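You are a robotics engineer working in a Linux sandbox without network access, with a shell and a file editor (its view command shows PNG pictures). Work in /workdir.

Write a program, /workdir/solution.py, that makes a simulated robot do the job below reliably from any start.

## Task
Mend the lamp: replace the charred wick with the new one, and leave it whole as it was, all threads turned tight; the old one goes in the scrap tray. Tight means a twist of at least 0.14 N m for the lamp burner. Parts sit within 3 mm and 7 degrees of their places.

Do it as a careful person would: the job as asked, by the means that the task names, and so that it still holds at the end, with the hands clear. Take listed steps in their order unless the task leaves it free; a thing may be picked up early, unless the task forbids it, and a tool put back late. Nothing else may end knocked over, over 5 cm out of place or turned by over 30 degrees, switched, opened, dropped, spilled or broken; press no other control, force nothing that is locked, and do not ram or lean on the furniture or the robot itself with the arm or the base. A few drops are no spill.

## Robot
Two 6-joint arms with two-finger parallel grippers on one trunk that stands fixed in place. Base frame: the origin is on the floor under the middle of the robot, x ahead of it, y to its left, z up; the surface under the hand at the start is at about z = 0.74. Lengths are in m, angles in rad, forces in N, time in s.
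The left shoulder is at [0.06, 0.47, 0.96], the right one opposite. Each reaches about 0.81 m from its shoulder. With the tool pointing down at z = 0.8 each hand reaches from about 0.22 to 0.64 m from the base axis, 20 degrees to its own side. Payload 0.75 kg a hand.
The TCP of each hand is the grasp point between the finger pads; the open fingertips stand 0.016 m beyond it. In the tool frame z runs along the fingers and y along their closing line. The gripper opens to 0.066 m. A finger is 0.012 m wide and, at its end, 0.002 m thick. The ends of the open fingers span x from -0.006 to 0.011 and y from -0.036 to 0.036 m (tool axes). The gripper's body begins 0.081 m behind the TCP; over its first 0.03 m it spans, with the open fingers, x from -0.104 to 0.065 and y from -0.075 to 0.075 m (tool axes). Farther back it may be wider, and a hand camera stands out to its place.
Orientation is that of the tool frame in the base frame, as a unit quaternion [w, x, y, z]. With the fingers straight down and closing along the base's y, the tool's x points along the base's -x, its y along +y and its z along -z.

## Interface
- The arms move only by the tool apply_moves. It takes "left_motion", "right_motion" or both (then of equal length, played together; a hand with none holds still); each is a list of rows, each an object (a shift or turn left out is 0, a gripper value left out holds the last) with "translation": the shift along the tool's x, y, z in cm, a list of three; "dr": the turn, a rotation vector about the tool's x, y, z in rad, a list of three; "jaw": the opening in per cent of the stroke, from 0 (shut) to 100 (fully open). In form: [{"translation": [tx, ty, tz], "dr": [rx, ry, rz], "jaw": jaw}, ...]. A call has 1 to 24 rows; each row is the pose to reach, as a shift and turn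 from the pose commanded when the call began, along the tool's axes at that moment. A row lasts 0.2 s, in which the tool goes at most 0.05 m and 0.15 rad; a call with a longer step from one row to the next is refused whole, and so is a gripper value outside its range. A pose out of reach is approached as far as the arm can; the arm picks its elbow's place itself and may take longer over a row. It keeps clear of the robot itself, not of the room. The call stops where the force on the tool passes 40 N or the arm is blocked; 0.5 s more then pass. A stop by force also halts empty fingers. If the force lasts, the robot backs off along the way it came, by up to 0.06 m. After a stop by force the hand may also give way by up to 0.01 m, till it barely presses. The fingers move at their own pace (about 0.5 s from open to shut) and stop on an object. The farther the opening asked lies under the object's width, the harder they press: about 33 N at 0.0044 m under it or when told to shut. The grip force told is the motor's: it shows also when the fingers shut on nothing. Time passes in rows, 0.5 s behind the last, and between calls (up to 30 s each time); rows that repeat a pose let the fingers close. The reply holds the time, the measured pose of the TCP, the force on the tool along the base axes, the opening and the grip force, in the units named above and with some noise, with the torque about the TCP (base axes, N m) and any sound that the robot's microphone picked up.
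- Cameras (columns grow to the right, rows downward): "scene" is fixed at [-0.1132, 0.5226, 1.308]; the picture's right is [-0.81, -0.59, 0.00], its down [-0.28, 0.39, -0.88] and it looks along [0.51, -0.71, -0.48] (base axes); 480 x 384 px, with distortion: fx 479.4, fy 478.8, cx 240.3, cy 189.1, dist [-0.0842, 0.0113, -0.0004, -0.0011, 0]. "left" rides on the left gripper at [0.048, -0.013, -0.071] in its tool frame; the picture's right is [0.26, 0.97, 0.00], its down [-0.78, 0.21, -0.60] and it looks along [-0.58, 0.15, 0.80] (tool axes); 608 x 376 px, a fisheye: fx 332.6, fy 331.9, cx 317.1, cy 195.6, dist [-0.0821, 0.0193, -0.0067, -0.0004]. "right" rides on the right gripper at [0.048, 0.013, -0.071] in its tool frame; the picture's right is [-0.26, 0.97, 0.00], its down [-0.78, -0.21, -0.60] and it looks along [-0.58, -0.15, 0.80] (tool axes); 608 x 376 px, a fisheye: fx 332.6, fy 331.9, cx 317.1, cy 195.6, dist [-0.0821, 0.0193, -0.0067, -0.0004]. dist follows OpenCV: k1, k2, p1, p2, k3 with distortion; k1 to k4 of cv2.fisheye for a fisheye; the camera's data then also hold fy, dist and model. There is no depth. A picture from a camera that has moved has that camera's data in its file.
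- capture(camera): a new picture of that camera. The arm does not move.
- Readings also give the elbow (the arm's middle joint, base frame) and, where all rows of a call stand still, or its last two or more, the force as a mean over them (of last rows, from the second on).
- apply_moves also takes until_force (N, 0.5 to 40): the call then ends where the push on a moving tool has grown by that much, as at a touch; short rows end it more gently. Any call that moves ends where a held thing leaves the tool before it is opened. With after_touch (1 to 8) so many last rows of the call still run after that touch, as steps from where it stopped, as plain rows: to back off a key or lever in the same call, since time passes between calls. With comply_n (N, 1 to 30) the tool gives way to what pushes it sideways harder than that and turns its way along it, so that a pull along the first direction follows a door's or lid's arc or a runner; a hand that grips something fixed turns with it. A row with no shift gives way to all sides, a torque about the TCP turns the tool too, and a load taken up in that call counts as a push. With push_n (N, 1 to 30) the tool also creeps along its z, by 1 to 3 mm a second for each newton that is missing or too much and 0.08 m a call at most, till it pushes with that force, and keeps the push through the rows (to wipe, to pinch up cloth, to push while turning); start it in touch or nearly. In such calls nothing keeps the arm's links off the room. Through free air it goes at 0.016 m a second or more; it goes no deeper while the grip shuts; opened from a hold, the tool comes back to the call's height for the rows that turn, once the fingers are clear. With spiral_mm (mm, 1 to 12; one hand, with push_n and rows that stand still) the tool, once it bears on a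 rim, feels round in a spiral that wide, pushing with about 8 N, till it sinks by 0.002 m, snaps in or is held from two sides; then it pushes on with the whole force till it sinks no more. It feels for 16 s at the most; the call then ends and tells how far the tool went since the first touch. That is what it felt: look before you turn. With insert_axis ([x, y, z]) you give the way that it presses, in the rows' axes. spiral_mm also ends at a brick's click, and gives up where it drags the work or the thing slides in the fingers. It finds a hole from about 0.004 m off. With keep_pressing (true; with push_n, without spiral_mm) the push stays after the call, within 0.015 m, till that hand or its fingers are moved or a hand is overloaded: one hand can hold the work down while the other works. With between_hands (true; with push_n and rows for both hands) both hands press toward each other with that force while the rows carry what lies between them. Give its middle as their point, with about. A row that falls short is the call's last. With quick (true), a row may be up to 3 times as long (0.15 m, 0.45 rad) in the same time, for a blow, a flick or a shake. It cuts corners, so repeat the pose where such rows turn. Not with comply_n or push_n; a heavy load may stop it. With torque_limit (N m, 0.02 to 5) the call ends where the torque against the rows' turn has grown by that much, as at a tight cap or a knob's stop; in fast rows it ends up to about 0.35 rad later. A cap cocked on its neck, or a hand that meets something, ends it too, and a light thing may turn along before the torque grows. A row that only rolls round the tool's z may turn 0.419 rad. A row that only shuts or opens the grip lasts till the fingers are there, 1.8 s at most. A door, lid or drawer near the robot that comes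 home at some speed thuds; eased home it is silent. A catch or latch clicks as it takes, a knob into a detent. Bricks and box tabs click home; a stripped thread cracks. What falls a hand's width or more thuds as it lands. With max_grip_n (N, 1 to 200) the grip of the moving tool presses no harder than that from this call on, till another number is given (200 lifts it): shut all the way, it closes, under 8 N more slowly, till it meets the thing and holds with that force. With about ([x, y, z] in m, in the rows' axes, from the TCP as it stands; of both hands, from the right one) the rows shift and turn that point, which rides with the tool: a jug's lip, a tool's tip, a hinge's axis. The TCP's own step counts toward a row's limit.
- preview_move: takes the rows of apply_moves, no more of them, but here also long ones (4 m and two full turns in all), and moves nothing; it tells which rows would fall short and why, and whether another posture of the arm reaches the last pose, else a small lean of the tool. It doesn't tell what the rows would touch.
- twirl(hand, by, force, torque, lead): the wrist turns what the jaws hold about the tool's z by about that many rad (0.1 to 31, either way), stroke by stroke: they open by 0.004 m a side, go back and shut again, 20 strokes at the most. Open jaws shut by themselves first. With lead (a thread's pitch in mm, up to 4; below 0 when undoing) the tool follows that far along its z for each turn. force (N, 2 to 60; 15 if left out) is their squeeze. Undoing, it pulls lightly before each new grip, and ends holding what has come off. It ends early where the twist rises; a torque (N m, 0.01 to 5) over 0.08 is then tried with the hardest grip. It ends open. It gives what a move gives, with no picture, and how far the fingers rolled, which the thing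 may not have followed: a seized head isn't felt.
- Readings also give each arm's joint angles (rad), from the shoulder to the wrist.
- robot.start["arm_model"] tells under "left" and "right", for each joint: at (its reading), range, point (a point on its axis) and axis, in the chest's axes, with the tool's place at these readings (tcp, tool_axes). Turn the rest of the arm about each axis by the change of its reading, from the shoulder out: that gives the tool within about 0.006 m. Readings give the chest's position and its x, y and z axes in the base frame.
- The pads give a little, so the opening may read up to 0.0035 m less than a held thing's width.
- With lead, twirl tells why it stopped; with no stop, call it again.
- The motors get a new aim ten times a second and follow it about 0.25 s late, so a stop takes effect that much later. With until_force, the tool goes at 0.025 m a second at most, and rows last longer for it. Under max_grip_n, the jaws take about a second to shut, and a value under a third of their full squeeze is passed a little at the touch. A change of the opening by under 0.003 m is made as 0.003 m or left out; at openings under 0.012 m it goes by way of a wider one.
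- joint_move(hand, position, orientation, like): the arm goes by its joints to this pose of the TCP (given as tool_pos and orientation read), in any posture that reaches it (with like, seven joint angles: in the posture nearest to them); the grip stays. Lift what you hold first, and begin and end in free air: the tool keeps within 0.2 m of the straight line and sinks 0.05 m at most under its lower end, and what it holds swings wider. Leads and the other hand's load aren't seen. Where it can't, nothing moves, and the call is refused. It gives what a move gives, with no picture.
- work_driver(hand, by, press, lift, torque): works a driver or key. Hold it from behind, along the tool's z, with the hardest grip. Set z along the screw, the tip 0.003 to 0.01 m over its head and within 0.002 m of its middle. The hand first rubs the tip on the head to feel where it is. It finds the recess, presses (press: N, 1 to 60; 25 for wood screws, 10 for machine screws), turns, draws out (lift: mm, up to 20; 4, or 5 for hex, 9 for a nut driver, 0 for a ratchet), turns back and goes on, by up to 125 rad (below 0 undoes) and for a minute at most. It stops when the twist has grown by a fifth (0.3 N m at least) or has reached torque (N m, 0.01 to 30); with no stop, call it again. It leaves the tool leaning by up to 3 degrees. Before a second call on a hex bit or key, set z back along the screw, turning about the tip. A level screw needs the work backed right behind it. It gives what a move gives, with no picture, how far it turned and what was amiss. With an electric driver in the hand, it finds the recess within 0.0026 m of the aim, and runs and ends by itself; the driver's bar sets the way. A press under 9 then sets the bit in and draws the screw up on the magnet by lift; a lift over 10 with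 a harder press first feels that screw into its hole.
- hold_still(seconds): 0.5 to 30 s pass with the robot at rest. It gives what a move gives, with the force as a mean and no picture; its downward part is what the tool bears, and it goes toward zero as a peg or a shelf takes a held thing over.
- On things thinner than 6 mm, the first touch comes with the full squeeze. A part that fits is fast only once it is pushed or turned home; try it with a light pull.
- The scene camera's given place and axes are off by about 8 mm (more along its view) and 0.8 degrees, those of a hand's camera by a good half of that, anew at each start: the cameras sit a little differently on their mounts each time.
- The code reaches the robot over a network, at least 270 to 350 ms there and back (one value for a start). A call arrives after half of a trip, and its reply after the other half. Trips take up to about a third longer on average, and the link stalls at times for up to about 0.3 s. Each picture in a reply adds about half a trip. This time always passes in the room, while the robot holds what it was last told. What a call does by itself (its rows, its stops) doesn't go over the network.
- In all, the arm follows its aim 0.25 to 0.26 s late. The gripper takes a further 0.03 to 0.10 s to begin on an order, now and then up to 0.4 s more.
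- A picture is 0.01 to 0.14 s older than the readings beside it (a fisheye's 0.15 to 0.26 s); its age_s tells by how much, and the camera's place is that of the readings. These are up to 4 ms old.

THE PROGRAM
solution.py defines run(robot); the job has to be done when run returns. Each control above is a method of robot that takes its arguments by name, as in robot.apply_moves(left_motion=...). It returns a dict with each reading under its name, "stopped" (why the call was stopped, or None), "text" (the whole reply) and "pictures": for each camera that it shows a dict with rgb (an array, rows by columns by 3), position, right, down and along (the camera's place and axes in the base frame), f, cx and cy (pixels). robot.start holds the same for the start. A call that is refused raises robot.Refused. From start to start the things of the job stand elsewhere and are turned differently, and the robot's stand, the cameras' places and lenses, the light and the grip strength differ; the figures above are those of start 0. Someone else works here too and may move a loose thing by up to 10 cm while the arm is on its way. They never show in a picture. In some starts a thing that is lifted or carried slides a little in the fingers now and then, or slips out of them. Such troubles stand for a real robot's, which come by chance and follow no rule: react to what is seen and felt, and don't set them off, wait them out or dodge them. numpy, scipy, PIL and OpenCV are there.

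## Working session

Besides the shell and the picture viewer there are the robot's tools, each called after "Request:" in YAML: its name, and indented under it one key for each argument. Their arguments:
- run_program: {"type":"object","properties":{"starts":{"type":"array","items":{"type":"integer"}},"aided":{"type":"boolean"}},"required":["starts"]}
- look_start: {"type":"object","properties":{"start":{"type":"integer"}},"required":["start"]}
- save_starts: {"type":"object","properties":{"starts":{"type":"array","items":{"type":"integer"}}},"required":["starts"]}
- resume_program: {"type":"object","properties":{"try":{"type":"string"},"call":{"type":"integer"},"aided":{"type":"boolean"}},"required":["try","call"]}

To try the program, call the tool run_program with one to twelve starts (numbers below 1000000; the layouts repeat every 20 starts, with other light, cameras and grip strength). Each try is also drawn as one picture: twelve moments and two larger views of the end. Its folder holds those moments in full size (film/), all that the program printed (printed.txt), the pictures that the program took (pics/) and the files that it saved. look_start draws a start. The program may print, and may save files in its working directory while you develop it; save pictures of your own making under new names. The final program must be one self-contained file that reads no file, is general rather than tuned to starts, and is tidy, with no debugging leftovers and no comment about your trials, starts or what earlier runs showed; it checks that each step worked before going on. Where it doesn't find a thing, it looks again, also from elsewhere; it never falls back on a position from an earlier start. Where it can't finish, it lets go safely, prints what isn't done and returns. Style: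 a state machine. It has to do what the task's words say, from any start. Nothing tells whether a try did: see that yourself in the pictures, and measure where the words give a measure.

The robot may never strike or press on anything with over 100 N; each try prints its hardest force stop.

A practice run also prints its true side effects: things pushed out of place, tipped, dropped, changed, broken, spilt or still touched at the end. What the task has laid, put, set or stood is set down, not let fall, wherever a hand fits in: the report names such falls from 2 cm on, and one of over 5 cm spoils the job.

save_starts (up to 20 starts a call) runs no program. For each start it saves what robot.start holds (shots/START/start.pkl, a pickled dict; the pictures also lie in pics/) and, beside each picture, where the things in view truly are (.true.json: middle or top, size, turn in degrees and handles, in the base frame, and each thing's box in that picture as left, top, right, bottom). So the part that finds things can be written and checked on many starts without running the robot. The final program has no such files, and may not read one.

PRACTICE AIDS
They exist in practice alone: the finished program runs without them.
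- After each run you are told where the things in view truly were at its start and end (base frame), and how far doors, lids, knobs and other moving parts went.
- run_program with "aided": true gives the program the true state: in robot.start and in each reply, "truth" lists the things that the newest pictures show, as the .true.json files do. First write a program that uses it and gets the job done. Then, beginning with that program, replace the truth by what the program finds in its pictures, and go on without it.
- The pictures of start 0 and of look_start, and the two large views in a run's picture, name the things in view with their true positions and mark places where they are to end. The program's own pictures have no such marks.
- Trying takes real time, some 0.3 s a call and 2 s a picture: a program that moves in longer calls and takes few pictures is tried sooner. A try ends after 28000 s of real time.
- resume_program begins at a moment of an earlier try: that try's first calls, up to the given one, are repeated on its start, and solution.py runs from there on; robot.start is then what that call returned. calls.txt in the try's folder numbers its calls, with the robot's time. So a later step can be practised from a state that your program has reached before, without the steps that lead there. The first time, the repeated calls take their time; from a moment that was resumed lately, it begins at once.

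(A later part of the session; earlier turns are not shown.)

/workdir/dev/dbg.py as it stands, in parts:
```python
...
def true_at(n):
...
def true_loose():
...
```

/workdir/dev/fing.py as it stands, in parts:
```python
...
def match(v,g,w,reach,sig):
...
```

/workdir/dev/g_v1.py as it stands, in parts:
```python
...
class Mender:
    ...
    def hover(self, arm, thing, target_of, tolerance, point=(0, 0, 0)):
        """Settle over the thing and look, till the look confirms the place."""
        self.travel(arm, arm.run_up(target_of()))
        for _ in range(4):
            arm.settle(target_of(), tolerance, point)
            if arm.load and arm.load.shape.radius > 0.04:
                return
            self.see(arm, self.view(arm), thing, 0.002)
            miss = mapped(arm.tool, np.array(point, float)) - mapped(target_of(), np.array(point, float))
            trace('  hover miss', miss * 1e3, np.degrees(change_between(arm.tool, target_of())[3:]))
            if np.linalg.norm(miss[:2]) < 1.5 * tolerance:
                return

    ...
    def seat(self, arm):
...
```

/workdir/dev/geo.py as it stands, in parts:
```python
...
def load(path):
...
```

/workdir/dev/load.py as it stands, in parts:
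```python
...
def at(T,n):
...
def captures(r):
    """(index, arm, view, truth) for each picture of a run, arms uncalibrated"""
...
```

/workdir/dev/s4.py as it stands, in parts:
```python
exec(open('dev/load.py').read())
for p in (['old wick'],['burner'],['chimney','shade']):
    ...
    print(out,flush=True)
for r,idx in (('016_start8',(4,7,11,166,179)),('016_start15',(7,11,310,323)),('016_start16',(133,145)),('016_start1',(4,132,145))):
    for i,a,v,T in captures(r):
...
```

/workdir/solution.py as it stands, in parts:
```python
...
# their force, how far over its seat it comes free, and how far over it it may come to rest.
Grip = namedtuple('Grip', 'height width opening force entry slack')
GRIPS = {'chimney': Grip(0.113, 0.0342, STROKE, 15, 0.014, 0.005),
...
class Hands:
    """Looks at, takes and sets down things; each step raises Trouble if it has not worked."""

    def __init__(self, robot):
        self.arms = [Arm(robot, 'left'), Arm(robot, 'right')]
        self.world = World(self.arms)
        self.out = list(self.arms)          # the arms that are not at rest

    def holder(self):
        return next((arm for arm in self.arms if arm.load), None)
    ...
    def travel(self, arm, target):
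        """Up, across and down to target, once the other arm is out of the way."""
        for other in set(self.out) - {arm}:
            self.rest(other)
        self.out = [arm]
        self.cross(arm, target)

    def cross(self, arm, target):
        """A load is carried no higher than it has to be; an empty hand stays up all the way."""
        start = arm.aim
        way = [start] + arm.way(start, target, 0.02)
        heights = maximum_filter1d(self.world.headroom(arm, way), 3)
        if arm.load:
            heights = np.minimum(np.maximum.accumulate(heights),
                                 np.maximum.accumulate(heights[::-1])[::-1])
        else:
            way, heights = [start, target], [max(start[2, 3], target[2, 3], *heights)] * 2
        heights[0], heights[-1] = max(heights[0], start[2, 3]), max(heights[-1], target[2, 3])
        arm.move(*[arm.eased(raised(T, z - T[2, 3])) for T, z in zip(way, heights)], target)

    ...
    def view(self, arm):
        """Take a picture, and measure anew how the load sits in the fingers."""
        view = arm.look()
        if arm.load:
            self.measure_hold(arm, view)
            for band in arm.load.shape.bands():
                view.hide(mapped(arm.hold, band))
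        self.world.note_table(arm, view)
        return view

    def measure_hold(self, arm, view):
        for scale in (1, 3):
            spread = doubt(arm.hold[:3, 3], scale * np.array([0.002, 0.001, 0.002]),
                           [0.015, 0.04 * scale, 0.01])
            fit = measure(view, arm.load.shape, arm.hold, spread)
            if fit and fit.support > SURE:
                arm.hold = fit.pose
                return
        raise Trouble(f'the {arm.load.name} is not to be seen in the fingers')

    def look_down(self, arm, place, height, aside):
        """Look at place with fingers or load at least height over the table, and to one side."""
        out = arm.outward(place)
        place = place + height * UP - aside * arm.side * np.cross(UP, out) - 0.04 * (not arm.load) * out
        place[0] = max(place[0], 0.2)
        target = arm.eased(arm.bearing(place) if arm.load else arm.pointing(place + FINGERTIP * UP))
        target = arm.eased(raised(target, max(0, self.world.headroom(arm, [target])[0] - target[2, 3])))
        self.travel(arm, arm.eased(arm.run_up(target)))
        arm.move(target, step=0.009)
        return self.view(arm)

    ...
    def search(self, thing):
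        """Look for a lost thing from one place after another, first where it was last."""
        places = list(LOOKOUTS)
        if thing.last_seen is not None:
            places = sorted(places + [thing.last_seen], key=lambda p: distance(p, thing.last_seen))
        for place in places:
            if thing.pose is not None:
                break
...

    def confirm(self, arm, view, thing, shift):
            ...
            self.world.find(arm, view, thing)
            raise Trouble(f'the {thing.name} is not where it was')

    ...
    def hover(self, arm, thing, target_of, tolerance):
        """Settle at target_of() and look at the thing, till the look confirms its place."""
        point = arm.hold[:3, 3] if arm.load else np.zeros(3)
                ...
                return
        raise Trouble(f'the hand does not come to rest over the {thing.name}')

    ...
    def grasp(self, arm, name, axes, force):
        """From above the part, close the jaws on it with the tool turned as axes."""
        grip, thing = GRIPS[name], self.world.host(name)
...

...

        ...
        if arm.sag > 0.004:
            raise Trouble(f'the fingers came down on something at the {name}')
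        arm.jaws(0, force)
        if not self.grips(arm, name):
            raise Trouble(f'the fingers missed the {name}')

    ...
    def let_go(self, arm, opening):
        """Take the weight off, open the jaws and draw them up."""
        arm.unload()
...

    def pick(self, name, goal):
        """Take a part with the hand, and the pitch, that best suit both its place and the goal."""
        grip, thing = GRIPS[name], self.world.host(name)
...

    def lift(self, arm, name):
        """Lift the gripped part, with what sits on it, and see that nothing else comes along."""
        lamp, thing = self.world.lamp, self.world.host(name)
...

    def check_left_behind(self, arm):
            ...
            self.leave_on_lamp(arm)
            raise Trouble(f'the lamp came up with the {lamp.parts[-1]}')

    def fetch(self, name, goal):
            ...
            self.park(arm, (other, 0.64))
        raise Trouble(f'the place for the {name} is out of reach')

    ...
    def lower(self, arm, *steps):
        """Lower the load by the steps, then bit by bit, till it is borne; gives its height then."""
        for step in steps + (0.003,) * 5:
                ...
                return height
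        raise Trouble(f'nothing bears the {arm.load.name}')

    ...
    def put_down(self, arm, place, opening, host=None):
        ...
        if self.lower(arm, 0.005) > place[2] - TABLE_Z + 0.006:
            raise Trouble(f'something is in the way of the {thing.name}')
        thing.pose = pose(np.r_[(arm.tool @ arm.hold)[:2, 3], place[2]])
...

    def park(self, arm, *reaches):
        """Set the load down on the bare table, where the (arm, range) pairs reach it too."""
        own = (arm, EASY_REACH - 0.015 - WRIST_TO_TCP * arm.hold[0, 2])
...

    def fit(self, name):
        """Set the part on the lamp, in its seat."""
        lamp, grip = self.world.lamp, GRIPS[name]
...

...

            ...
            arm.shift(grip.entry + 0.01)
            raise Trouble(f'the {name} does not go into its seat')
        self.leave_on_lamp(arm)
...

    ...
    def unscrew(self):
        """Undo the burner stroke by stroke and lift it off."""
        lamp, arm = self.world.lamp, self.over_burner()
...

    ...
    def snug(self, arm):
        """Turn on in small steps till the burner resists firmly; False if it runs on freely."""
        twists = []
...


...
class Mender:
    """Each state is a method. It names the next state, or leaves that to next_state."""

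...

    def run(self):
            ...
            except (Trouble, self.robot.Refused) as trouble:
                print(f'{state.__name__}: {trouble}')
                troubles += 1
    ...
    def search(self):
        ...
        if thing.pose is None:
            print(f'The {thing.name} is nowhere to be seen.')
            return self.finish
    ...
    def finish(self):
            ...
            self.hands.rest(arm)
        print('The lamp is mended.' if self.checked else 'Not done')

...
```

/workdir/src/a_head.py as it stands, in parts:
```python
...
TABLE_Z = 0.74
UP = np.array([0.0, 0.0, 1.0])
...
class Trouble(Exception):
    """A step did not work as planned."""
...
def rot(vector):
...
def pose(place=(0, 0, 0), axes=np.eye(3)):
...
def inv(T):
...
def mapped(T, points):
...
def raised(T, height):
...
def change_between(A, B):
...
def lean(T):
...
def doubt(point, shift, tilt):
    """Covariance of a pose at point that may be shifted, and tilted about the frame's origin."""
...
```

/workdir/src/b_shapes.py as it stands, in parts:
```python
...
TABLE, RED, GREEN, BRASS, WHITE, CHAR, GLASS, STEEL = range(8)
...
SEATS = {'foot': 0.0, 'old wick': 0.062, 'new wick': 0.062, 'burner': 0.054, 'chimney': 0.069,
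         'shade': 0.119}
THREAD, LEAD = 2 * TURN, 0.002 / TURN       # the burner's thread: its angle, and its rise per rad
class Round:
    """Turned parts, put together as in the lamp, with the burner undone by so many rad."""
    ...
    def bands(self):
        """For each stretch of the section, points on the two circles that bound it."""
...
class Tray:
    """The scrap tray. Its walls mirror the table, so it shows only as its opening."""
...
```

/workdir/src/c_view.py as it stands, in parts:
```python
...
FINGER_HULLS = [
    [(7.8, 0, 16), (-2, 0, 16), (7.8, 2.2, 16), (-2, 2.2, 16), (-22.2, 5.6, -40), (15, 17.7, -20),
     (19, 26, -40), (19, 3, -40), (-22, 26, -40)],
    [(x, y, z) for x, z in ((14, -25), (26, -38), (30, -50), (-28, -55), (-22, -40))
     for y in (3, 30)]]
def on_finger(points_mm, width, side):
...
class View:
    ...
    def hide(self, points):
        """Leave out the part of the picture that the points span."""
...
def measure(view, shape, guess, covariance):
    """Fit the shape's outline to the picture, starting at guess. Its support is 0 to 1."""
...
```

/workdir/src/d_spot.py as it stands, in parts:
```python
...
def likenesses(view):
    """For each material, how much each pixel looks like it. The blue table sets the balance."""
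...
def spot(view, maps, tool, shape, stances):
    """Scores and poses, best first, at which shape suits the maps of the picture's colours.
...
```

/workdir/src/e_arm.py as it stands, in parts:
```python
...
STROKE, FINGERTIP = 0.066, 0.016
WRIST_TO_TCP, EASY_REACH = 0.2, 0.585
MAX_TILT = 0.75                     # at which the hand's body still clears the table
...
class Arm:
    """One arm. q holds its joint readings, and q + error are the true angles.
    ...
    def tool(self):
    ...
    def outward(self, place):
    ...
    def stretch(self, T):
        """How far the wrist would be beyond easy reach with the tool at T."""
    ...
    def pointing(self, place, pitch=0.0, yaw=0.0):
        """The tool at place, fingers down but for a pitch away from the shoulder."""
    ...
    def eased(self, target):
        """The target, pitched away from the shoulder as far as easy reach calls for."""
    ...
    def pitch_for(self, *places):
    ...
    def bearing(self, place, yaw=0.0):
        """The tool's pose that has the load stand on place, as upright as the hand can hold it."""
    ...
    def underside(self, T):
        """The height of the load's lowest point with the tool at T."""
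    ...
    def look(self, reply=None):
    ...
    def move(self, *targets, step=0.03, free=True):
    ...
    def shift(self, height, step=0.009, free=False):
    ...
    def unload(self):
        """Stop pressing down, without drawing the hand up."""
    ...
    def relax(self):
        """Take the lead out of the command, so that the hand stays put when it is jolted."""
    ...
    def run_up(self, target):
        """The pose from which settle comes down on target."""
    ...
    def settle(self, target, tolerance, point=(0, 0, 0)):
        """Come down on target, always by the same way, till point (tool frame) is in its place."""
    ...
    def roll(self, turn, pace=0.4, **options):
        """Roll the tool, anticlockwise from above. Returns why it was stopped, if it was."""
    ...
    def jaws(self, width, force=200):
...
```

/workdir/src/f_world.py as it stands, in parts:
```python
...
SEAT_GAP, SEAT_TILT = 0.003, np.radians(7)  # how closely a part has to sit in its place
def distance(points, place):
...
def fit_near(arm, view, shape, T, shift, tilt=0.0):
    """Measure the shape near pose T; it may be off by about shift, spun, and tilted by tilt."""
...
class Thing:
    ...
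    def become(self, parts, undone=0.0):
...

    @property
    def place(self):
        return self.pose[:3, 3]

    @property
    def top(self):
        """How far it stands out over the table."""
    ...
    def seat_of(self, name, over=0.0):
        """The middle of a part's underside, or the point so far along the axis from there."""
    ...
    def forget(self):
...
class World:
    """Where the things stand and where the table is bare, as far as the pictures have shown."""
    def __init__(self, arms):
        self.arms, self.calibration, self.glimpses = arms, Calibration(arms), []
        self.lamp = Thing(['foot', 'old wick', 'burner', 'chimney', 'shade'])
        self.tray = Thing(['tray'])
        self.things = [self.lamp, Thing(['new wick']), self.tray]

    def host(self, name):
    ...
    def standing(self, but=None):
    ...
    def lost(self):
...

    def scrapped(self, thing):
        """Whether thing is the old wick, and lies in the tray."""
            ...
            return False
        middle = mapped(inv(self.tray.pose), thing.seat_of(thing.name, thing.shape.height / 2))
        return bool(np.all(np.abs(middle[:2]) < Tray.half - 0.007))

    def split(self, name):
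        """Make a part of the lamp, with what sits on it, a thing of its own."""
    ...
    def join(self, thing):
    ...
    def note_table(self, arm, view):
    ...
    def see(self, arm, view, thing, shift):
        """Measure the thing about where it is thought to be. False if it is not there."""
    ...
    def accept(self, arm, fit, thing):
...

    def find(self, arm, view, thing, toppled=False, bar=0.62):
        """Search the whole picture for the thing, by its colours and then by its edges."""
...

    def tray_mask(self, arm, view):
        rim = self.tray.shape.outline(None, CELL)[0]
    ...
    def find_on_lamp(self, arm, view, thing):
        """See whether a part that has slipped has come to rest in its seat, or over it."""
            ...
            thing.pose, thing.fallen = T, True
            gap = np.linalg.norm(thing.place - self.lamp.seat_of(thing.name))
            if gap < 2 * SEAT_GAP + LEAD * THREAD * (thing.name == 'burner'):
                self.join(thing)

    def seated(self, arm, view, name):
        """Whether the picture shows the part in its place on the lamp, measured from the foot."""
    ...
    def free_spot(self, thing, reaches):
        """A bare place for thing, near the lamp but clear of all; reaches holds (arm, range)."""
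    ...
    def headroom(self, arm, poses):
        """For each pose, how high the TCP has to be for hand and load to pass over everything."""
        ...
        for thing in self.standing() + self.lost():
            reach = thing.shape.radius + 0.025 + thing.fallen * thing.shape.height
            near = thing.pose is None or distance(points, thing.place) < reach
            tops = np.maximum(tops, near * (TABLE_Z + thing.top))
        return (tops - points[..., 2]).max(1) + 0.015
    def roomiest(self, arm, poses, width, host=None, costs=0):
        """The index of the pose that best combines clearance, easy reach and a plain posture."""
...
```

```bash
cd /workdir && python3 - <<'EOF'
f='src/f_world.py'
s=open(f).read()
a=s.index('    def find(self'); b=s.index('    def tray_mask')
s=s[:a]+'''    def match(self, arm, view, thing, toppled, bar):
        """The pose, and its fit, that best suit the whole picture, if they score over bar."""
        maps, shape, best = likenesses(view), thing.shape, (None, None)
        if toppled and self.tray.pose is not None:
            maps[TABLE] = np.maximum(maps[TABLE], maps[STEEL] * self.tray_mask(arm, view))
        for stances in shape.stances(toppled):
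            for score, T in spot(view, maps, arm.tool, shape, stances)[:3]:
                if score > 0.45:
                    fit = fit_near(arm, view, shape, T, 0.005, 0.04)
                    trace('  spotted', thing.name, round(np.degrees(lean(T))), score, fit.support, T[:2, 3] * 1e3, true_at(thing.name)[:2] * 1e3) if toppled or score + fit.support - shape.sure > bar else 0  #DBG
                    if fit.support > shape.sure - 0.08 and score + fit.support - shape.sure > bar:
                        bar, best = score + fit.support - shape.sure, (T, fit)
        return best

    def find(self, arm, view, thing, toppled=False):
        """Search the whole picture for the thing; toppled tells that it may have fallen over."""
        T, fit = self.match(arm, view, thing, toppled, 0.62)
        if fit:
            thing.pose, thing.fallen = T, lean(T) > 0.1
            thing.pose = raised(T, Tray.floor * self.scrapped(thing))
            self.accept(arm, fit, thing)

'''+s[b:]
s=s.replace('''            gap = np.linalg.norm(thing.place - self.lamp.seat_of(thing.name))
            if gap < 2 * SEAT_GAP + LEAD * THREAD * (thing.name == 'burner'):
''','''            seat = self.lamp.seat_of(thing.name, LEAD * THREAD * (thing.name == 'burner'))
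            if np.linalg.norm(thing.place - seat) < SEAT_GAP and lean(T) < SEAT_TILT:
''')
s=s.replace('''    @property
    def top(self):''','''    @property
    def middle(self):
        return mapped(self.pose, self.shape.height / 2 * UP)

    @property
    def top(self):''')
s=s.replace('''        middle = mapped(inv(self.tray.pose), thing.seat_of(thing.name, thing.shape.height / 2))
        return bool(np.all(np.abs(middle[:2]) < Tray.half - 0.007))
''','''        return bool(np.all(np.abs(mapped(inv(self.tray.pose), thing.middle)[:2]) < Tray.half))
''')
s=s.replace('''            reach = thing.shape.radius + 0.025 + thing.fallen * thing.shape.height
            near = thing.pose is None or distance(points, thing.place) < reach
''','''            reach = thing.shape.radius + 0.025 + thing.fallen * thing.shape.height / 4
            near = thing.pose is None or distance(points, thing.middle) < reach
''')
open(f,'w').write(s)
EOF
cat > src/g_job.py <<'EOF'


# ---------------------------------------------------------------- handling things

# Where a part is gripped over its underside, how wide it is there, how far the jaws open for it,
# their force, how far over its seat it comes free, and how far over it it may come to rest.
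Grip = namedtuple('Grip', 'height width opening force entry slack')
GRIPS = {'chimney': Grip(0.108, 0.0342, STROKE, 15, 0.014, 0.005),
         'burner': Grip(0.020, 0.052, STROKE, 15, 0.028, 0.007),
         'old wick': Grip(0.018, 0.021, 0.044, 12, 0.030, 0.004),
         'new wick': Grip(0.018, 0.021, 0.044, 12, 0.030, 0.004)}
PAD = 0.008                         # how far beyond the TCP the pads bear on a part
YAWS = np.linspace(-1.6, 1.6, 9)
EASY_PITCH = 0.45
SWEEP = 2.5                         # how far the wrist rolls to either side in a stroke
LOOKOUTS = [np.array([x, y, TABLE_Z]) for x in (0.33, 0.47, 0.22) for y in (-0.22, -0.06, 0.1, 0.28)]


class Hands:
    """Looks at, takes and sets down things; each step raises Trouble if it has not worked."""

    def __init__(self, robot):
        self.arms = [Arm(robot, 'left'), Arm(robot, 'right')]
        self.world = World(self.arms)
        self.out = list(self.arms)          # the arms that are not at rest

    def holder(self):
        return next((arm for arm in self.arms if arm.load), None)

    def nearest(self, place):
        return min(self.arms, key=lambda arm: distance(place, arm.shoulder))

    # going places

    def travel(self, arm, target):
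        """Up, across and down to target, once the other arm is out of the way."""
        for other in set(self.out) - {arm}:
            self.rest(other)
        self.out = [arm]
        self.cross(arm, target)

    def cross(self, arm, target):
        """A load is carried no higher than it has to be; an empty hand stays up all the way."""
        start = arm.aim
        way = [start] + arm.way(start, target, 0.02)
        heights = maximum_filter1d(self.world.headroom(arm, way), 3)
        if arm.load:
            heights = np.minimum(np.maximum.accumulate(heights),
                                 np.maximum.accumulate(heights[::-1])[::-1])
        else:
            way, heights = [start, target], [max(start[2, 3], target[2, 3], *heights)] * 2
        heights[0], heights[-1] = max(heights[0], start[2, 3]), max(heights[-1], target[2, 3])
        arm.move(*[arm.eased(raised(T, z - T[2, 3])) for T, z in zip(way, heights)], target)

    def rest(self, arm):
        self.cross(arm, arm.pointing(arm.shoulder + [0.29, -0.07 * arm.side, 0.08]))

    # looking

    def view(self, arm):
        """Take a picture, and measure anew how the load sits in the fingers."""
        view = arm.look()
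        if arm.load:
            self.measure_hold(arm, view)
            for band in arm.load.shape.bands():
                view.hide(mapped(arm.hold, band))
        self.world.note_table(arm, view)
        return view

    def measure_hold(self, arm, view):
        """Fit the load where it was in the fingers, and failing that where it may have slid."""
        def fit_from(slide, swivel, scale):
            guess = pose(-slide * arm.tool[2, :3], rot([0, swivel, 0])) @ arm.hold
            spread = doubt(guess[:3, 3], scale * np.array([0.002, 0.001, 0.002]),
                           [0.015, 0.04 * scale, 0.01])
            return measure(view, arm.load.shape, guess, spread)

        fits = [fit_from(0, 0, 1)]
        if fits[0].support < 0.3:
            fits += [fit_from(slide, swivel, 2) for slide in (0, 0.007, 0.014)
                     for swivel in (0, -0.2, 0.2)]
        fit = max(fits, key=lambda fit: fit.support + 0.02 * (fit is fits[0]))
        trace('  in hand', arm.load.name, fit.support, len(fits), fit.pose[:3, 3] * 1e3, np.degrees(fit.pose[:2, 2]), 'moved', change_between(arm.hold, fit.pose)[:3] * 1e3, 'w', arm.width)  #DBG
        if fit.support < Round.sure or not self.grips(arm, arm.load.name):
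            raise Trouble(f'the {arm.load.name} is not to be seen in the fingers')
        arm.hold = fit.pose

    def look_down(self, arm, place, height, aside):
        """Look at place with fingers or load at least height over the table, and to one side."""
        out = arm.outward(place)
        place = (np.r_[place[:2], TABLE_Z + height] - aside * arm.side * np.cross(UP, out)
                 - (0.04 if not arm.load else 0.03 * ('wick' in arm.load.name)) * out)
        place[0] = max(place[0], 0.2)
        target = arm.eased(arm.bearing(place) if arm.load else arm.pointing(place + FINGERTIP * UP))
        lack = self.world.headroom(arm, [target])[0] - target[2, 3]
        target = arm.eased(raised(target, max(0, lack)))
        self.travel(arm, arm.eased(arm.run_up(target)))
        arm.move(target, step=0.009)
        return self.view(arm)

    def watcher(self, place):
        """The arm to look at place with, its jaws open if they are empty; None if too far."""
        arm = self.holder() or self.nearest(place)
        if not arm.load and arm.width < 0.06:
            arm.jaws(STROKE)
        return arm if distance(place, arm.shoulder) < 0.7 else None

    def look_out(self, arm, place):
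        return self.look_down(arm, place, *((0.15, 0.05) if arm.load else (0.27, 0)))

    def search(self, thing):
        """Look for a lost thing from one place after another, first where it was last."""
        world, places, loose = self.world, LOOKOUTS, thing.name in GRIPS
        if thing.last_seen is not None:
            places = sorted(places + [thing.last_seen], key=lambda p: distance(p, thing.last_seen))
            if loose and distance(thing.last_seen, world.lamp.place) < 0.06:
                arm, height = self.watcher(world.lamp.place), thing.shape.height
                view = self.look_down(arm, world.lamp.place, height + 0.11, 0.7 * height)
                world.find_on_lamp(arm, view, thing)
        for place in places:
            arm = thing in world.lost() and self.watcher(place)
            hint = world.match(arm, self.look_out(arm, place), thing, loose, 0.5)[0] if arm else None
            arm = hint is not None and self.watcher(hint[:3, 3])
            if arm:
                place = mapped(hint, thing.shape.height / 2 * UP)
                view = self.look_down(arm, place, thing.shape.height + 0.07, 0.05)
                world.find(arm, view, thing, loose)

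    def confirm(self, arm, view, thing, shift):
        if not self.world.see(arm, view, thing, shift):
            thing.forget()
            raise Trouble(f'the {thing.name} is not where it was')

    def inspect(self, arm, thing):
        aside, height = 0.04 if arm.load else 0.02, thing.top + 0.025
        if thing is self.world.tray:
            aside, height = 0.07, 0.1
        elif arm.load and arm.load.name == 'chimney':
            aside = 0.13
        self.confirm(arm, self.look_down(arm, thing.middle, height, aside), thing, 0.008)

    def hover(self, arm, thing, target_of, tolerance):
        """Settle at target_of() and look at the thing, till the look confirms its place."""
        point = arm.hold[:3, 3] if arm.load else np.zeros(3)
        self.travel(arm, arm.run_up(target_of()))
        for attempt in range(5):
            arm.settle(target_of(), tolerance, point)
            view = self.view(arm)
            if not (arm.load and arm.load.name == 'chimney'):       # the shade hides the lamp
                self.confirm(arm, view, thing, 0.003)
            miss = mapped(arm.tool, point) - mapped(target_of(), point)
            trace('  hover miss', miss * 1e3, np.degrees(change_between(arm.tool, target_of())[3:]))  #DBG
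            if np.linalg.norm(miss * [1, 1, 0.3]) < (1.5 + 0.25 * attempt) * tolerance:
                return
        raise Trouble(f'the hand does not come to rest over the {thing.name}')

    # taking

    def grip_pose(self, name, axes):
        """Where the tool, turned as axes, grips the part with its fingers clear of the table."""
        T = pose(self.world.host(name).seat_of(name, GRIPS[name].height) - PAD * axes[:, 2], axes)
        tips = mapped(T, on_finger(FINGER_HULLS[0], 0, 1))
        return raised(T, max(0, TABLE_Z + 0.003 - tips[:, 2].min()))

    def grasp(self, arm, name, axes, force):
        """From above the part, close the jaws on it with the tool turned as axes."""
        grip, thing = GRIPS[name], self.world.host(name)
        rise = FINGERTIP + (0.028 if thing.fallen else Round([name]).height - grip.height)
        self.hover(arm, thing, lambda: raised(self.grip_pose(name, axes), rise),
                   0.002 if thing.fallen else 0.0007)
        arm.shift(-rise, free=True)
        if arm.sag > 0.005:
            raise Trouble(f'the fingers came down on something at the {name}')
        off = (arm.tool - self.grip_pose(name, axes))[:3, 3] * 1e3  #DBG
        arm.relax()
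        arm.jaws(0, force)
        arm.goal = arm.q
        trace('closed', name, arm.width, off, (arm.tool - self.grip_pose(name, axes))[:3, 3] * 1e3, 'lift', arm.lift, true_all())  #DBG
        if not self.grips(arm, name):
            raise Trouble(f'the fingers missed the {name}')

    def grips(self, arm, name):
        return abs(arm.width - GRIPS[name].width + 0.002) < 0.003

    def let_go(self, arm, opening):
        """Take the weight off, open the jaws and draw them up."""
        arm.unload()
        arm.jaws(opening)
        arm.shift(0.035, 0.012, free=True)

    def pick(self, name, goal):
        """Take a part with the hand, and the pitch, that best suit both its place and the goal."""
        grip, thing = GRIPS[name], self.world.host(name)
        ends = [place + (grip.height + 0.063) * UP for place in (thing.seat_of(name), goal)]
        arm = min(self.arms, key=lambda arm: arm.pitch_for(*ends))
        pitch = min(arm.pitch_for(*ends), MAX_TILT - 0.1)
        if pitch > EASY_PITCH and self.nearest(thing.place) is not self.nearest(goal):
            arm = self.nearest(thing.place)
            pitch = np.clip(arm.pitch_for(ends[0]), 0.25, MAX_TILT - 0.1)
        arm.jaws(grip.opening)
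        self.inspect(arm, thing)
        self.take(arm, name, [(p, yaw) for p in np.arange(pitch, 0.7, 0.05) for yaw in YAWS])
        return arm

    def pick_fallen(self, thing):
        """Take a fallen part so that tilting the hand brings it as nearly upright as can be."""
        arm = self.nearest(thing.place)
        arm.jaws(STROKE)
        self.inspect(arm, thing)
        arm.jaws(GRIPS[thing.name].opening)
        tilt, out, axis = lean(thing.pose), arm.outward(thing.place), thing.pose[:3, 2]
        heading = np.arctan2(np.cross(out, axis)[2], out @ axis)
        ways = [(1, heading), (-1, heading - np.pi * np.sign(heading))]
        if np.sin(tilt) < 0.15:
            ways = [(sense, yaw) for sense in (1, -1) for yaw in YAWS]
        turns, rests = zip(*[((pitch, yaw), abs(tilt + sense * pitch) - MAX_TILT)
                             for sense, yaw in ways if abs(yaw) < 2.4
                             for pitch in np.linspace(-MAX_TILT, MAX_TILT, 21)])
        self.take(arm, thing.name, turns, 3 * np.maximum(rests, 0))
        return arm

    def take(self, arm, name, turns, costs=0):
        """Grip and lift the part, with the best of these pairs of pitch and yaw."""
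        grip, thing = GRIPS[name], self.world.host(name)
        poses = [self.grip_pose(name, arm.pointing(thing.place, *turn)[:3, :3]) for turn in turns]
        best = self.world.roomiest(arm, poses, grip.opening, thing, costs)
        trace('pick', name, arm.name, 'pitch, yaw', np.array(turns[best]), 'of', np.array(turns[0]))  #DBG
        self.grasp(arm, name, poses[best][:3, :3], grip.force)
        self.lift(arm, name)

    def lift(self, arm, name):
        """Lift the gripped part, with what sits on it, and see that nothing else comes along."""
        thing = self.world.host(name)
        arm.hold = inv(arm.tool) @ pose(thing.seat_of(name), thing.pose[:3, :3])
        if thing is self.world.lamp:
            arm.load = self.world.split(name)
            arm.shift(0.012, 0.006)
            if name != 'chimney':
                self.check_left_behind(arm)
            arm.shift(GRIPS[name].entry - 0.005, 0.006)
        else:
            rise = 0.015 + thing.fallen * GRIPS[name].entry
            thing.forget()
            arm.load = thing
            arm.shift(rise, 0.006)
        trace('lifted', name, true_all())  #DBG
        self.view(arm)

    def check_left_behind(self, arm):
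        lamp = self.world.lamp
        fit = fit_near(arm, self.view(arm), lamp.shape, raised(lamp.pose, 0.005), 0.004)
        trace('  left behind', fit.support, ((arm.tool @ fit.pose)[:3, 3] - lamp.place) * 1e3)  #DBG
        if fit.support > Round.sure and (arm.tool @ fit.pose)[2, 3] > TABLE_Z + 0.006:
            self.lower(arm, 0.008)
            self.leave_on_lamp(arm)
            raise Trouble(f'the lamp came up with the {lamp.parts[-1]}')

    def fetch(self, name, goal):
        """Get the part into a hand that holds it upright at goal, by way of the table if need be."""
        for _ in range(3):
            arm = self.holder() or self.pick(name, goal)
            T = arm.bearing(goal + 0.04 * UP)
            if arm.stretch(T) < 0.01 and lean(T @ arm.hold) < 0.01:
                return arm
            self.park(arm, (self.nearest(goal), 0.64))
        raise Trouble(f'the place for the {name} is out of reach')

    # setting down

    def lower(self, arm, *steps):
        """Lower the load by the steps, then bit by bit, till it is borne; gives its height then."""
        height = arm.underside(arm.tool) - TABLE_Z
        for step in steps + (0.003,) * 7:
            arm.shift(-step, 0.005)
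            before, height = height, arm.underside(arm.tool) - TABLE_Z
            trace('  lower', step * 1e3, 'height', height * 1e3, 'off', (arm.tool - arm.aim)[:3, 3] * 1e3, 'lift', arm.lift, true_all())  #DBG
            if arm.sag > 0.006 or arm.sag > 0.003 and before - height < 0.0007:
                return height
        raise Trouble(f'nothing bears the {arm.load.name}')

    def best_yaw(self, arm, place, host=None):
        poses = [arm.bearing(place, yaw) for yaw in YAWS]
        return YAWS[self.world.roomiest(arm, poses, GRIPS[arm.load.name].opening, host)]

    def put_down(self, arm, place, yaw, opening):
        """From a little above place, set the load down there."""
        thing = arm.load
        arm.move(*[arm.bearing(place + over * UP, yaw) for over in (0.025, 0.007)], step=0.009)
        if self.lower(arm, 0.005) > place[2] - TABLE_Z + 0.008:
            arm.shift(0.03)
            raise Trouble(f'something is in the way of the {thing.name}')
        held, arm.load = arm.tool @ arm.hold, None
        thing.last_seen = np.r_[held[:2, 3], place[2]]
        thing.pose = pose(thing.last_seen) if lean(held) < 0.1 else None
        self.let_go(arm, opening)
        if thing.pose is not None:
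            self.confirm(arm, self.view(arm), thing, 0.003)

    def park(self, arm, *reaches):
        """Set the load down on the bare table, where the (arm, range) pairs reach it too."""
        world, thing = self.world, arm.load
        reaches += ((arm, EASY_REACH - 0.015 - WRIST_TO_TCP * max(arm.hold[0, 2], -0.3) ** 1),)
        for lookout in sorted(LOOKOUTS, key=lambda place: distance(place, arm.tool[:3, 3])):
            place = world.free_spot(thing, reaches)
            if place is not None:
                yaw = self.best_yaw(arm, place)
                trace('put down', thing.name, place, 'yaw', yaw)  #DBG
                self.travel(arm, arm.bearing(place + 0.035 * UP, yaw))
                self.view(arm)
                return self.put_down(arm, place, yaw, GRIPS[thing.name].opening)
            if self.watcher(lookout):
                self.look_out(arm, lookout)
        raise Trouble(f'no bare place for the {thing.name} is to be seen')

    def scrap(self):
        """Stand the old wick in the middle of the tray."""
        tray = self.world.tray
        arm = self.fetch('old wick', tray.place + Tray.floor * UP)
        self.inspect(arm, tray)
        yaw = self.best_yaw(arm, tray.place + Tray.floor * UP, tray)
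        self.hover(arm, tray, lambda: arm.bearing(tray.place + 0.04 * UP, yaw), 0.002)
        self.put_down(arm, tray.place + Tray.floor * UP, yaw, 0.034)
        trace('scrapped', true_loose())  #DBG
        self.inspect(arm, tray)

    def fit(self, name):
        """Set the part on the lamp, in its seat."""
        lamp, grip = self.world.lamp, GRIPS[name]
        arm = self.fetch(name, lamp.seat_of(name, grip.entry))
        self.inspect(arm, lamp)
        yaw = self.best_yaw(arm, lamp.seat_of(name), lamp)
        self.hover(arm, lamp, lambda: arm.bearing(lamp.seat_of(name, grip.entry + 0.005), yaw),
                   0.0008 if name == 'chimney' else 0.00045)
        trace('insert', name, 'yaw', yaw, true_all())  #DBG
        lamp.mark = None
        if self.lower(arm, 0.010, grip.entry - 0.002 - grip.slack) > SEATS[name] + grip.slack:
            arm.shift(grip.entry + 0.01)
            raise Trouble(f'the {name} does not go into its seat')
        self.leave_on_lamp(arm)
        if not self.in_place(arm, name):
            self.world.split(name)
            raise Trouble(f'the {name} does not sit in its place')

    def leave_on_lamp(self, arm):
        thing, arm.load = arm.load, None
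        self.world.join(thing)
        self.let_go(arm, GRIPS[thing.name].opening)

    def in_place(self, arm, name):
        """Look, if need be from a second place, whether the lamp's top part is in its seat."""
        lamp = self.world.lamp
        for aside in (0.13, 0.17) if name == 'chimney' else (0, 0.05):
            view = self.look_down(arm, lamp.place, 0.13, aside) if aside else self.view(arm)
            if self.world.see(arm, view, lamp, 0.005) and self.world.seated(arm, view, name):
                return True
        return False

    # the burner's thread

    def over_burner(self):
        arm = self.nearest(self.world.lamp.place)
        arm.jaws(STROKE)
        self.inspect(arm, self.world.lamp)
        return arm

    def take_burner(self, arm, yaw, force):
        """Grip the burner from above, the wrist rolled to yaw; gives the wrist's own drag."""
        arm.roll(yaw - arm.yaw)
        drag, place = max(0.1, abs(arm.twist) - 0.03), self.world.lamp.seat_of('burner', 0.05)
        trace('  idle twist', arm.twist)  #DBG
        self.grasp(arm, 'burner', arm.pointing(place, 0, yaw)[:3, :3], force)
        return drag

    def unscrew(self):
        """Undo the burner stroke by stroke and lift it off."""
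        lamp, arm = self.world.lamp, self.over_burner()
        while lamp.undone < THREAD:
            self.take_burner(arm, -SWEEP, 20)
            arm.roll(SWEEP - arm.yaw, 0.3)
            trace('stroke', arm.twist, arm.lift, (arm.tool - arm.aim)[:3, 3] * 1e3, true_all())  #DBG
            lamp.become(lamp.parts, min(THREAD, lamp.undone + 2 * SWEEP))
            self.let_go(arm, STROKE)
        self.take_burner(arm, -SWEEP, 20)
        arm.roll(-arm.yaw, 0.3)
        self.lift(arm, 'burner')

    def screw_down(self):
        """Turn the burner down its thread stroke by stroke, and tight; whether it then sits right."""
        lamp, arm = self.world.lamp, self.over_burner()
        for _ in range(5):
            tight = self.stroke_down(arm, self.take_burner(arm, SWEEP, 28))
            lamp.become(lamp.parts, 0 if tight else max(0.5, lamp.undone - SWEEP + arm.yaw))
            self.let_go(arm, STROKE)
            if tight:
                return self.in_place(arm, 'burner')
        return False

    def stroke_down(self, arm, drag):
        arm.shift(-0.005)
        while arm.yaw > -2.0:
            stopped = arm.roll(-0.5, 0.13, torque_limit=0.12)
            trace('  turn', arm.yaw, stopped, 'twist', arm.twist, 'lift', arm.lift, 'sag', arm.sag * 1e3, true_all())  #DBG
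            if stopped:
                arm.shift(-0.004)
            if (stopped or -arm.twist - drag > 0.2) and self.snug(arm, drag):
                return True
        return False

    def snug(self, arm, drag):
        """Turn on in small steps till the burner resists firmly; False if it runs on freely."""
        twists = []
        while arm.yaw > -2.9:
            arm.roll(-0.04)
            twists.append(-arm.twist - drag)
            trace('  snug', arm.yaw, arm.goal[5] - arm.q[5], 'twist', arm.twist, true_all())  #DBG
            if twists[-1] > 0.36 or len(twists) > 8 and min(twists[-8:]) > 0.23:
                return True
            if len(twists) > 4 and max(twists[-4:]) < 0.12:
                break
        return False

    # after a trouble

    def get_clear(self):
        """Note a load that is gone, and draw empty fingers off whatever they are at."""
        for arm in self.out:
            if arm.load and not self.grips(arm, arm.load.name):
                arm.load.last_seen, arm.load = arm.tool[:3, 3], None
            if not arm.load:
                self.let_go(arm, min(STROKE, max(arm.width + 0.016, 0.044)))

    def shed(self):
        """Lower the load right where it is till something bears it, and let go."""
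        arm = self.holder()
        if arm:
            self.lower(arm, *[0.006] * 40)
            opening, arm.load = GRIPS[arm.load.name].opening, None
            self.let_go(arm, opening)


# ---------------------------------------------------------------- the state machine

PATIENCE = 20                       # troubles after which the job is given up


class Mender:
    """Each state is a method. It names the next state, or leaves that to next_state."""

    def __init__(self, robot):
        self.robot, self.hands = robot, Hands(robot)
        self.world, self.lamp = self.hands.world, self.hands.world.lamp
        self.troubles, self.checked = [], False

    def run(self):
        state = self.first_look
        while state != self.finish:
            trace('STATE', state.__name__)  #DBG
            try:
                state = state() or self.next_state()
            except (Trouble, self.robot.Refused) as trouble:
                print(f'{state.__name__}: {trouble}')
                trace('TROUBLE', trouble, true_all(), true_loose())  #DBG
                self.troubles.append(state)
                state = self.recover if len(self.troubles) <= PATIENCE else self.finish
        self.finish()

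    def next_state(self):
        parts, old = self.lamp.parts, self.world.host('old wick')
        if self.world.lost():
            return self.search
        if self.fallen():
            return self.set_aside if self.hands.holder() else self.stand_up
        if 'old wick' in parts and 'burner' in parts:
            if self.hands.holder():
                return self.set_aside
            return self.take_off_chimney if 'chimney' in parts else self.take_off_burner
        if old and not self.world.scrapped(old):
            arm = self.hands.holder()
            return self.set_aside if arm and arm.load is not old else self.scrap_old_wick
        if 'new wick' not in parts:
            return self.fit_new_wick
        if 'burner' not in parts:
            return self.fit_burner
        if self.lamp.undone:
            return self.tighten_burner
        if 'chimney' not in parts:
            return self.fit_chimney
        return self.finish if self.checked else self.check

    def fallen(self):
        return [thing for thing in self.world.standing()
                if thing.fallen and not self.world.scrapped(thing)]

    def first_look(self):
        for arm in self.hands.arms:
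            self.take_stock(arm, arm.look(self.robot.start))
        return self.survey

    def survey(self):
        for place in LOOKOUTS[:4]:
            arm = self.hands.watcher(place)
            self.take_stock(arm, self.hands.look_out(arm, place))

    def take_stock(self, arm, view):
        self.world.note_table(arm, view)
        for thing in self.world.things:
            self.world.find(arm, view, thing)

    def search(self):
        thing = self.world.lost()[0]
        self.hands.search(thing)
        if thing in self.world.lost():
            print(f'The {thing.name} is nowhere to be seen.')
            if thing.name != 'old wick':
                return self.finish
            self.world.things.remove(thing)

    def stand_up(self):
        self.hands.park(self.hands.pick_fallen(self.fallen()[0]))

    def take_off_chimney(self):
        self.hands.pick('chimney', self.lamp.seat_of('chimney'))

    def take_off_burner(self):
        self.hands.unscrew()

    def set_aside(self):
        self.hands.park(self.hands.holder())

    def scrap_old_wick(self):
        self.hands.scrap()

    def fit_new_wick(self):
        self.hands.fit('new wick')

    def fit_burner(self):
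        self.hands.fit('burner')

    def tighten_burner(self):
        if not self.hands.screw_down():
            self.lamp.become(self.lamp.parts, 0)
            return self.take_off_burner

    def fit_chimney(self):
        self.hands.fit('chimney')

    def check(self):
        """See that the old wick is still in the tray."""
        old, arm = self.world.host('old wick'), self.hands.watcher(self.world.tray.place)
        self.hands.inspect(arm, self.world.tray)
        if old:
            self.hands.confirm(arm, self.hands.view(arm), old, 0.005)
        self.checked = True

    def recover(self):
        """Get clear; a load that has failed at the same step three times is gripped anew."""
        self.hands.get_clear()
        if self.hands.holder() and self.troubles[-3:] == self.troubles[-1:] * 3:
            self.troubles.append(self.recover)
            return self.set_aside

    def finish(self):
        hands = self.hands
        steps = [] if self.checked else [hands.get_clear, lambda: hands.holder() and self.set_aside(),
                                         hands.shed]
        for step in steps + [lambda: [hands.rest(arm) for arm in hands.out]]:
            with suppress(Trouble, self.robot.Refused):
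                step()
        parts = self.lamp.parts
        undone = [text for text, done in (
            ('the old wick is not seen in the tray', self.world.scrapped(self.world.host('old wick'))),
            ('the new wick is not in', 'new wick' in parts),
            ('the burner is not screwed on tight', 'burner' in parts and not self.lamp.undone),
            ('chimney and shade are not on', 'chimney' in parts)) if not done]
        print('Not done: ' + '; '.join(undone) + '.' if undone else 'The lamp is mended.')


def run(robot):
    Mender(robot).run()
EOF
sed -i 's/max(arm.hold\[0, 2\], -0.3) \*\* 1/np.clip(arm.hold[0, 2], -0.4, 0.1)/' src/g_job.py
cat > dev/s5.py <<'EOF'
# offline: seated() and tray see on logged pictures
exec(open('dev/load.py').read())
def trace(*a): print('   ',*[round(float(x),3) if isinstance(x,(float,np.floating)) else x for x in a])
def true_all(): return ''
import re
for r in ('016_start8','016_start15','016_start16','016_start1'):
    tr=open(f'runs/{r}/trace.txt').read().splitlines(); want={}
    for k,l in enumerate(tr):
        m=re.match(r'(\d+) \d+ seated (new wick|burner|chimney)',l)
        if m: want[int(m[1])]=m[2]
    want[int([l for l in tr if 'seen l foot' in l][-1].split()[0])]='chimney'
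    for i,a,v,T in captures(r):
        if i in want:
            n=want[i]; W=World([a]); P=['foot','new wick','burner','chimney','shade']; W.lamp.become(P[:P.index(n)+1+(n=='chimney')],THREAD*(n=='burner'))
            f=fit_near(a,v,W.lamp.shape,pose(at(T,'foot')),0.008); W.lamp.pose=a.tool@f.pose
            print(r,i,n,round(f.support,2),W.seated(a,v,n))
EOF
python3 dev/s5.py
```

```text
      seating new wick 0.282 0.46 [0.38 0.21 0.24] 0.281 
016_start8 256 new wick 0.39 True
      seating burner 0.312 0.485 [ 0.5  -0.47 -0.66] 0.713 
016_start8 292 burner 0.4 True
      seating chimney 0.454 0.0 [-0.  0. -0.] 0.009 
016_start8 402 chimney 0.46 True
      seating chimney 0.45 0.414 [-1.15 -0.25  0.05] 0.757 
016_start8 405 chimney 0.44 True
      seating new wick 0.169 0.447 [-0.44  1.16  0.32] 2.032 
016_start15 406 new wick 0.38 False
      seating burner 0.244 0.457 [ 0.51 -0.49 -0.58] 0.665 
016_start15 451 burner 0.32 True
      seating chimney 0.381 0.0 [0. 0. 0.] 0.007 
016_start15 566 chimney 0.38 True
      seating chimney 0.405 0.312 [-0.32  0.33 -0.14] 0.348 
016_start15 569 chimney 0.34 True
      seating new wick 0.362 0.462 [0.41 0.04 0.58] 0.24 
016_start16 195 new wick 0.4 True
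      seating burner 0.256 0.447 [ 0.16  0.   -0.04] 0.324 
016_start16 230 burner 0.34 True
      seating chimney 0.384 0.0 [ 0.02 -0.03 -0.01] 0.023 
016_start16 329 chimney 0.38 True
      seating chimney 0.424 0.358 [-0.28  1.05  0.22] 0.566 
016_start16 332 chimney 0.37 True
      seating new wick 0.256 0.485 [-0.43 -2.42  1.48] 2.622 
016_start1 220 new wick 0.43 True
      seating burner 0.245 0.421 [ 0.85  0.03 -0.32] 1.086 
016_start1 281 burner 0.33 True
      seating chimney 0.43 0.0 [ 0.   -0.02 -0.01] 0.021 
016_start1 380 chimney 0.43 True
      seating chimney 0.409 0.359 [0.6  0.88 0.56] 0.639 
016_start1 383 chimney 0.37 True
```

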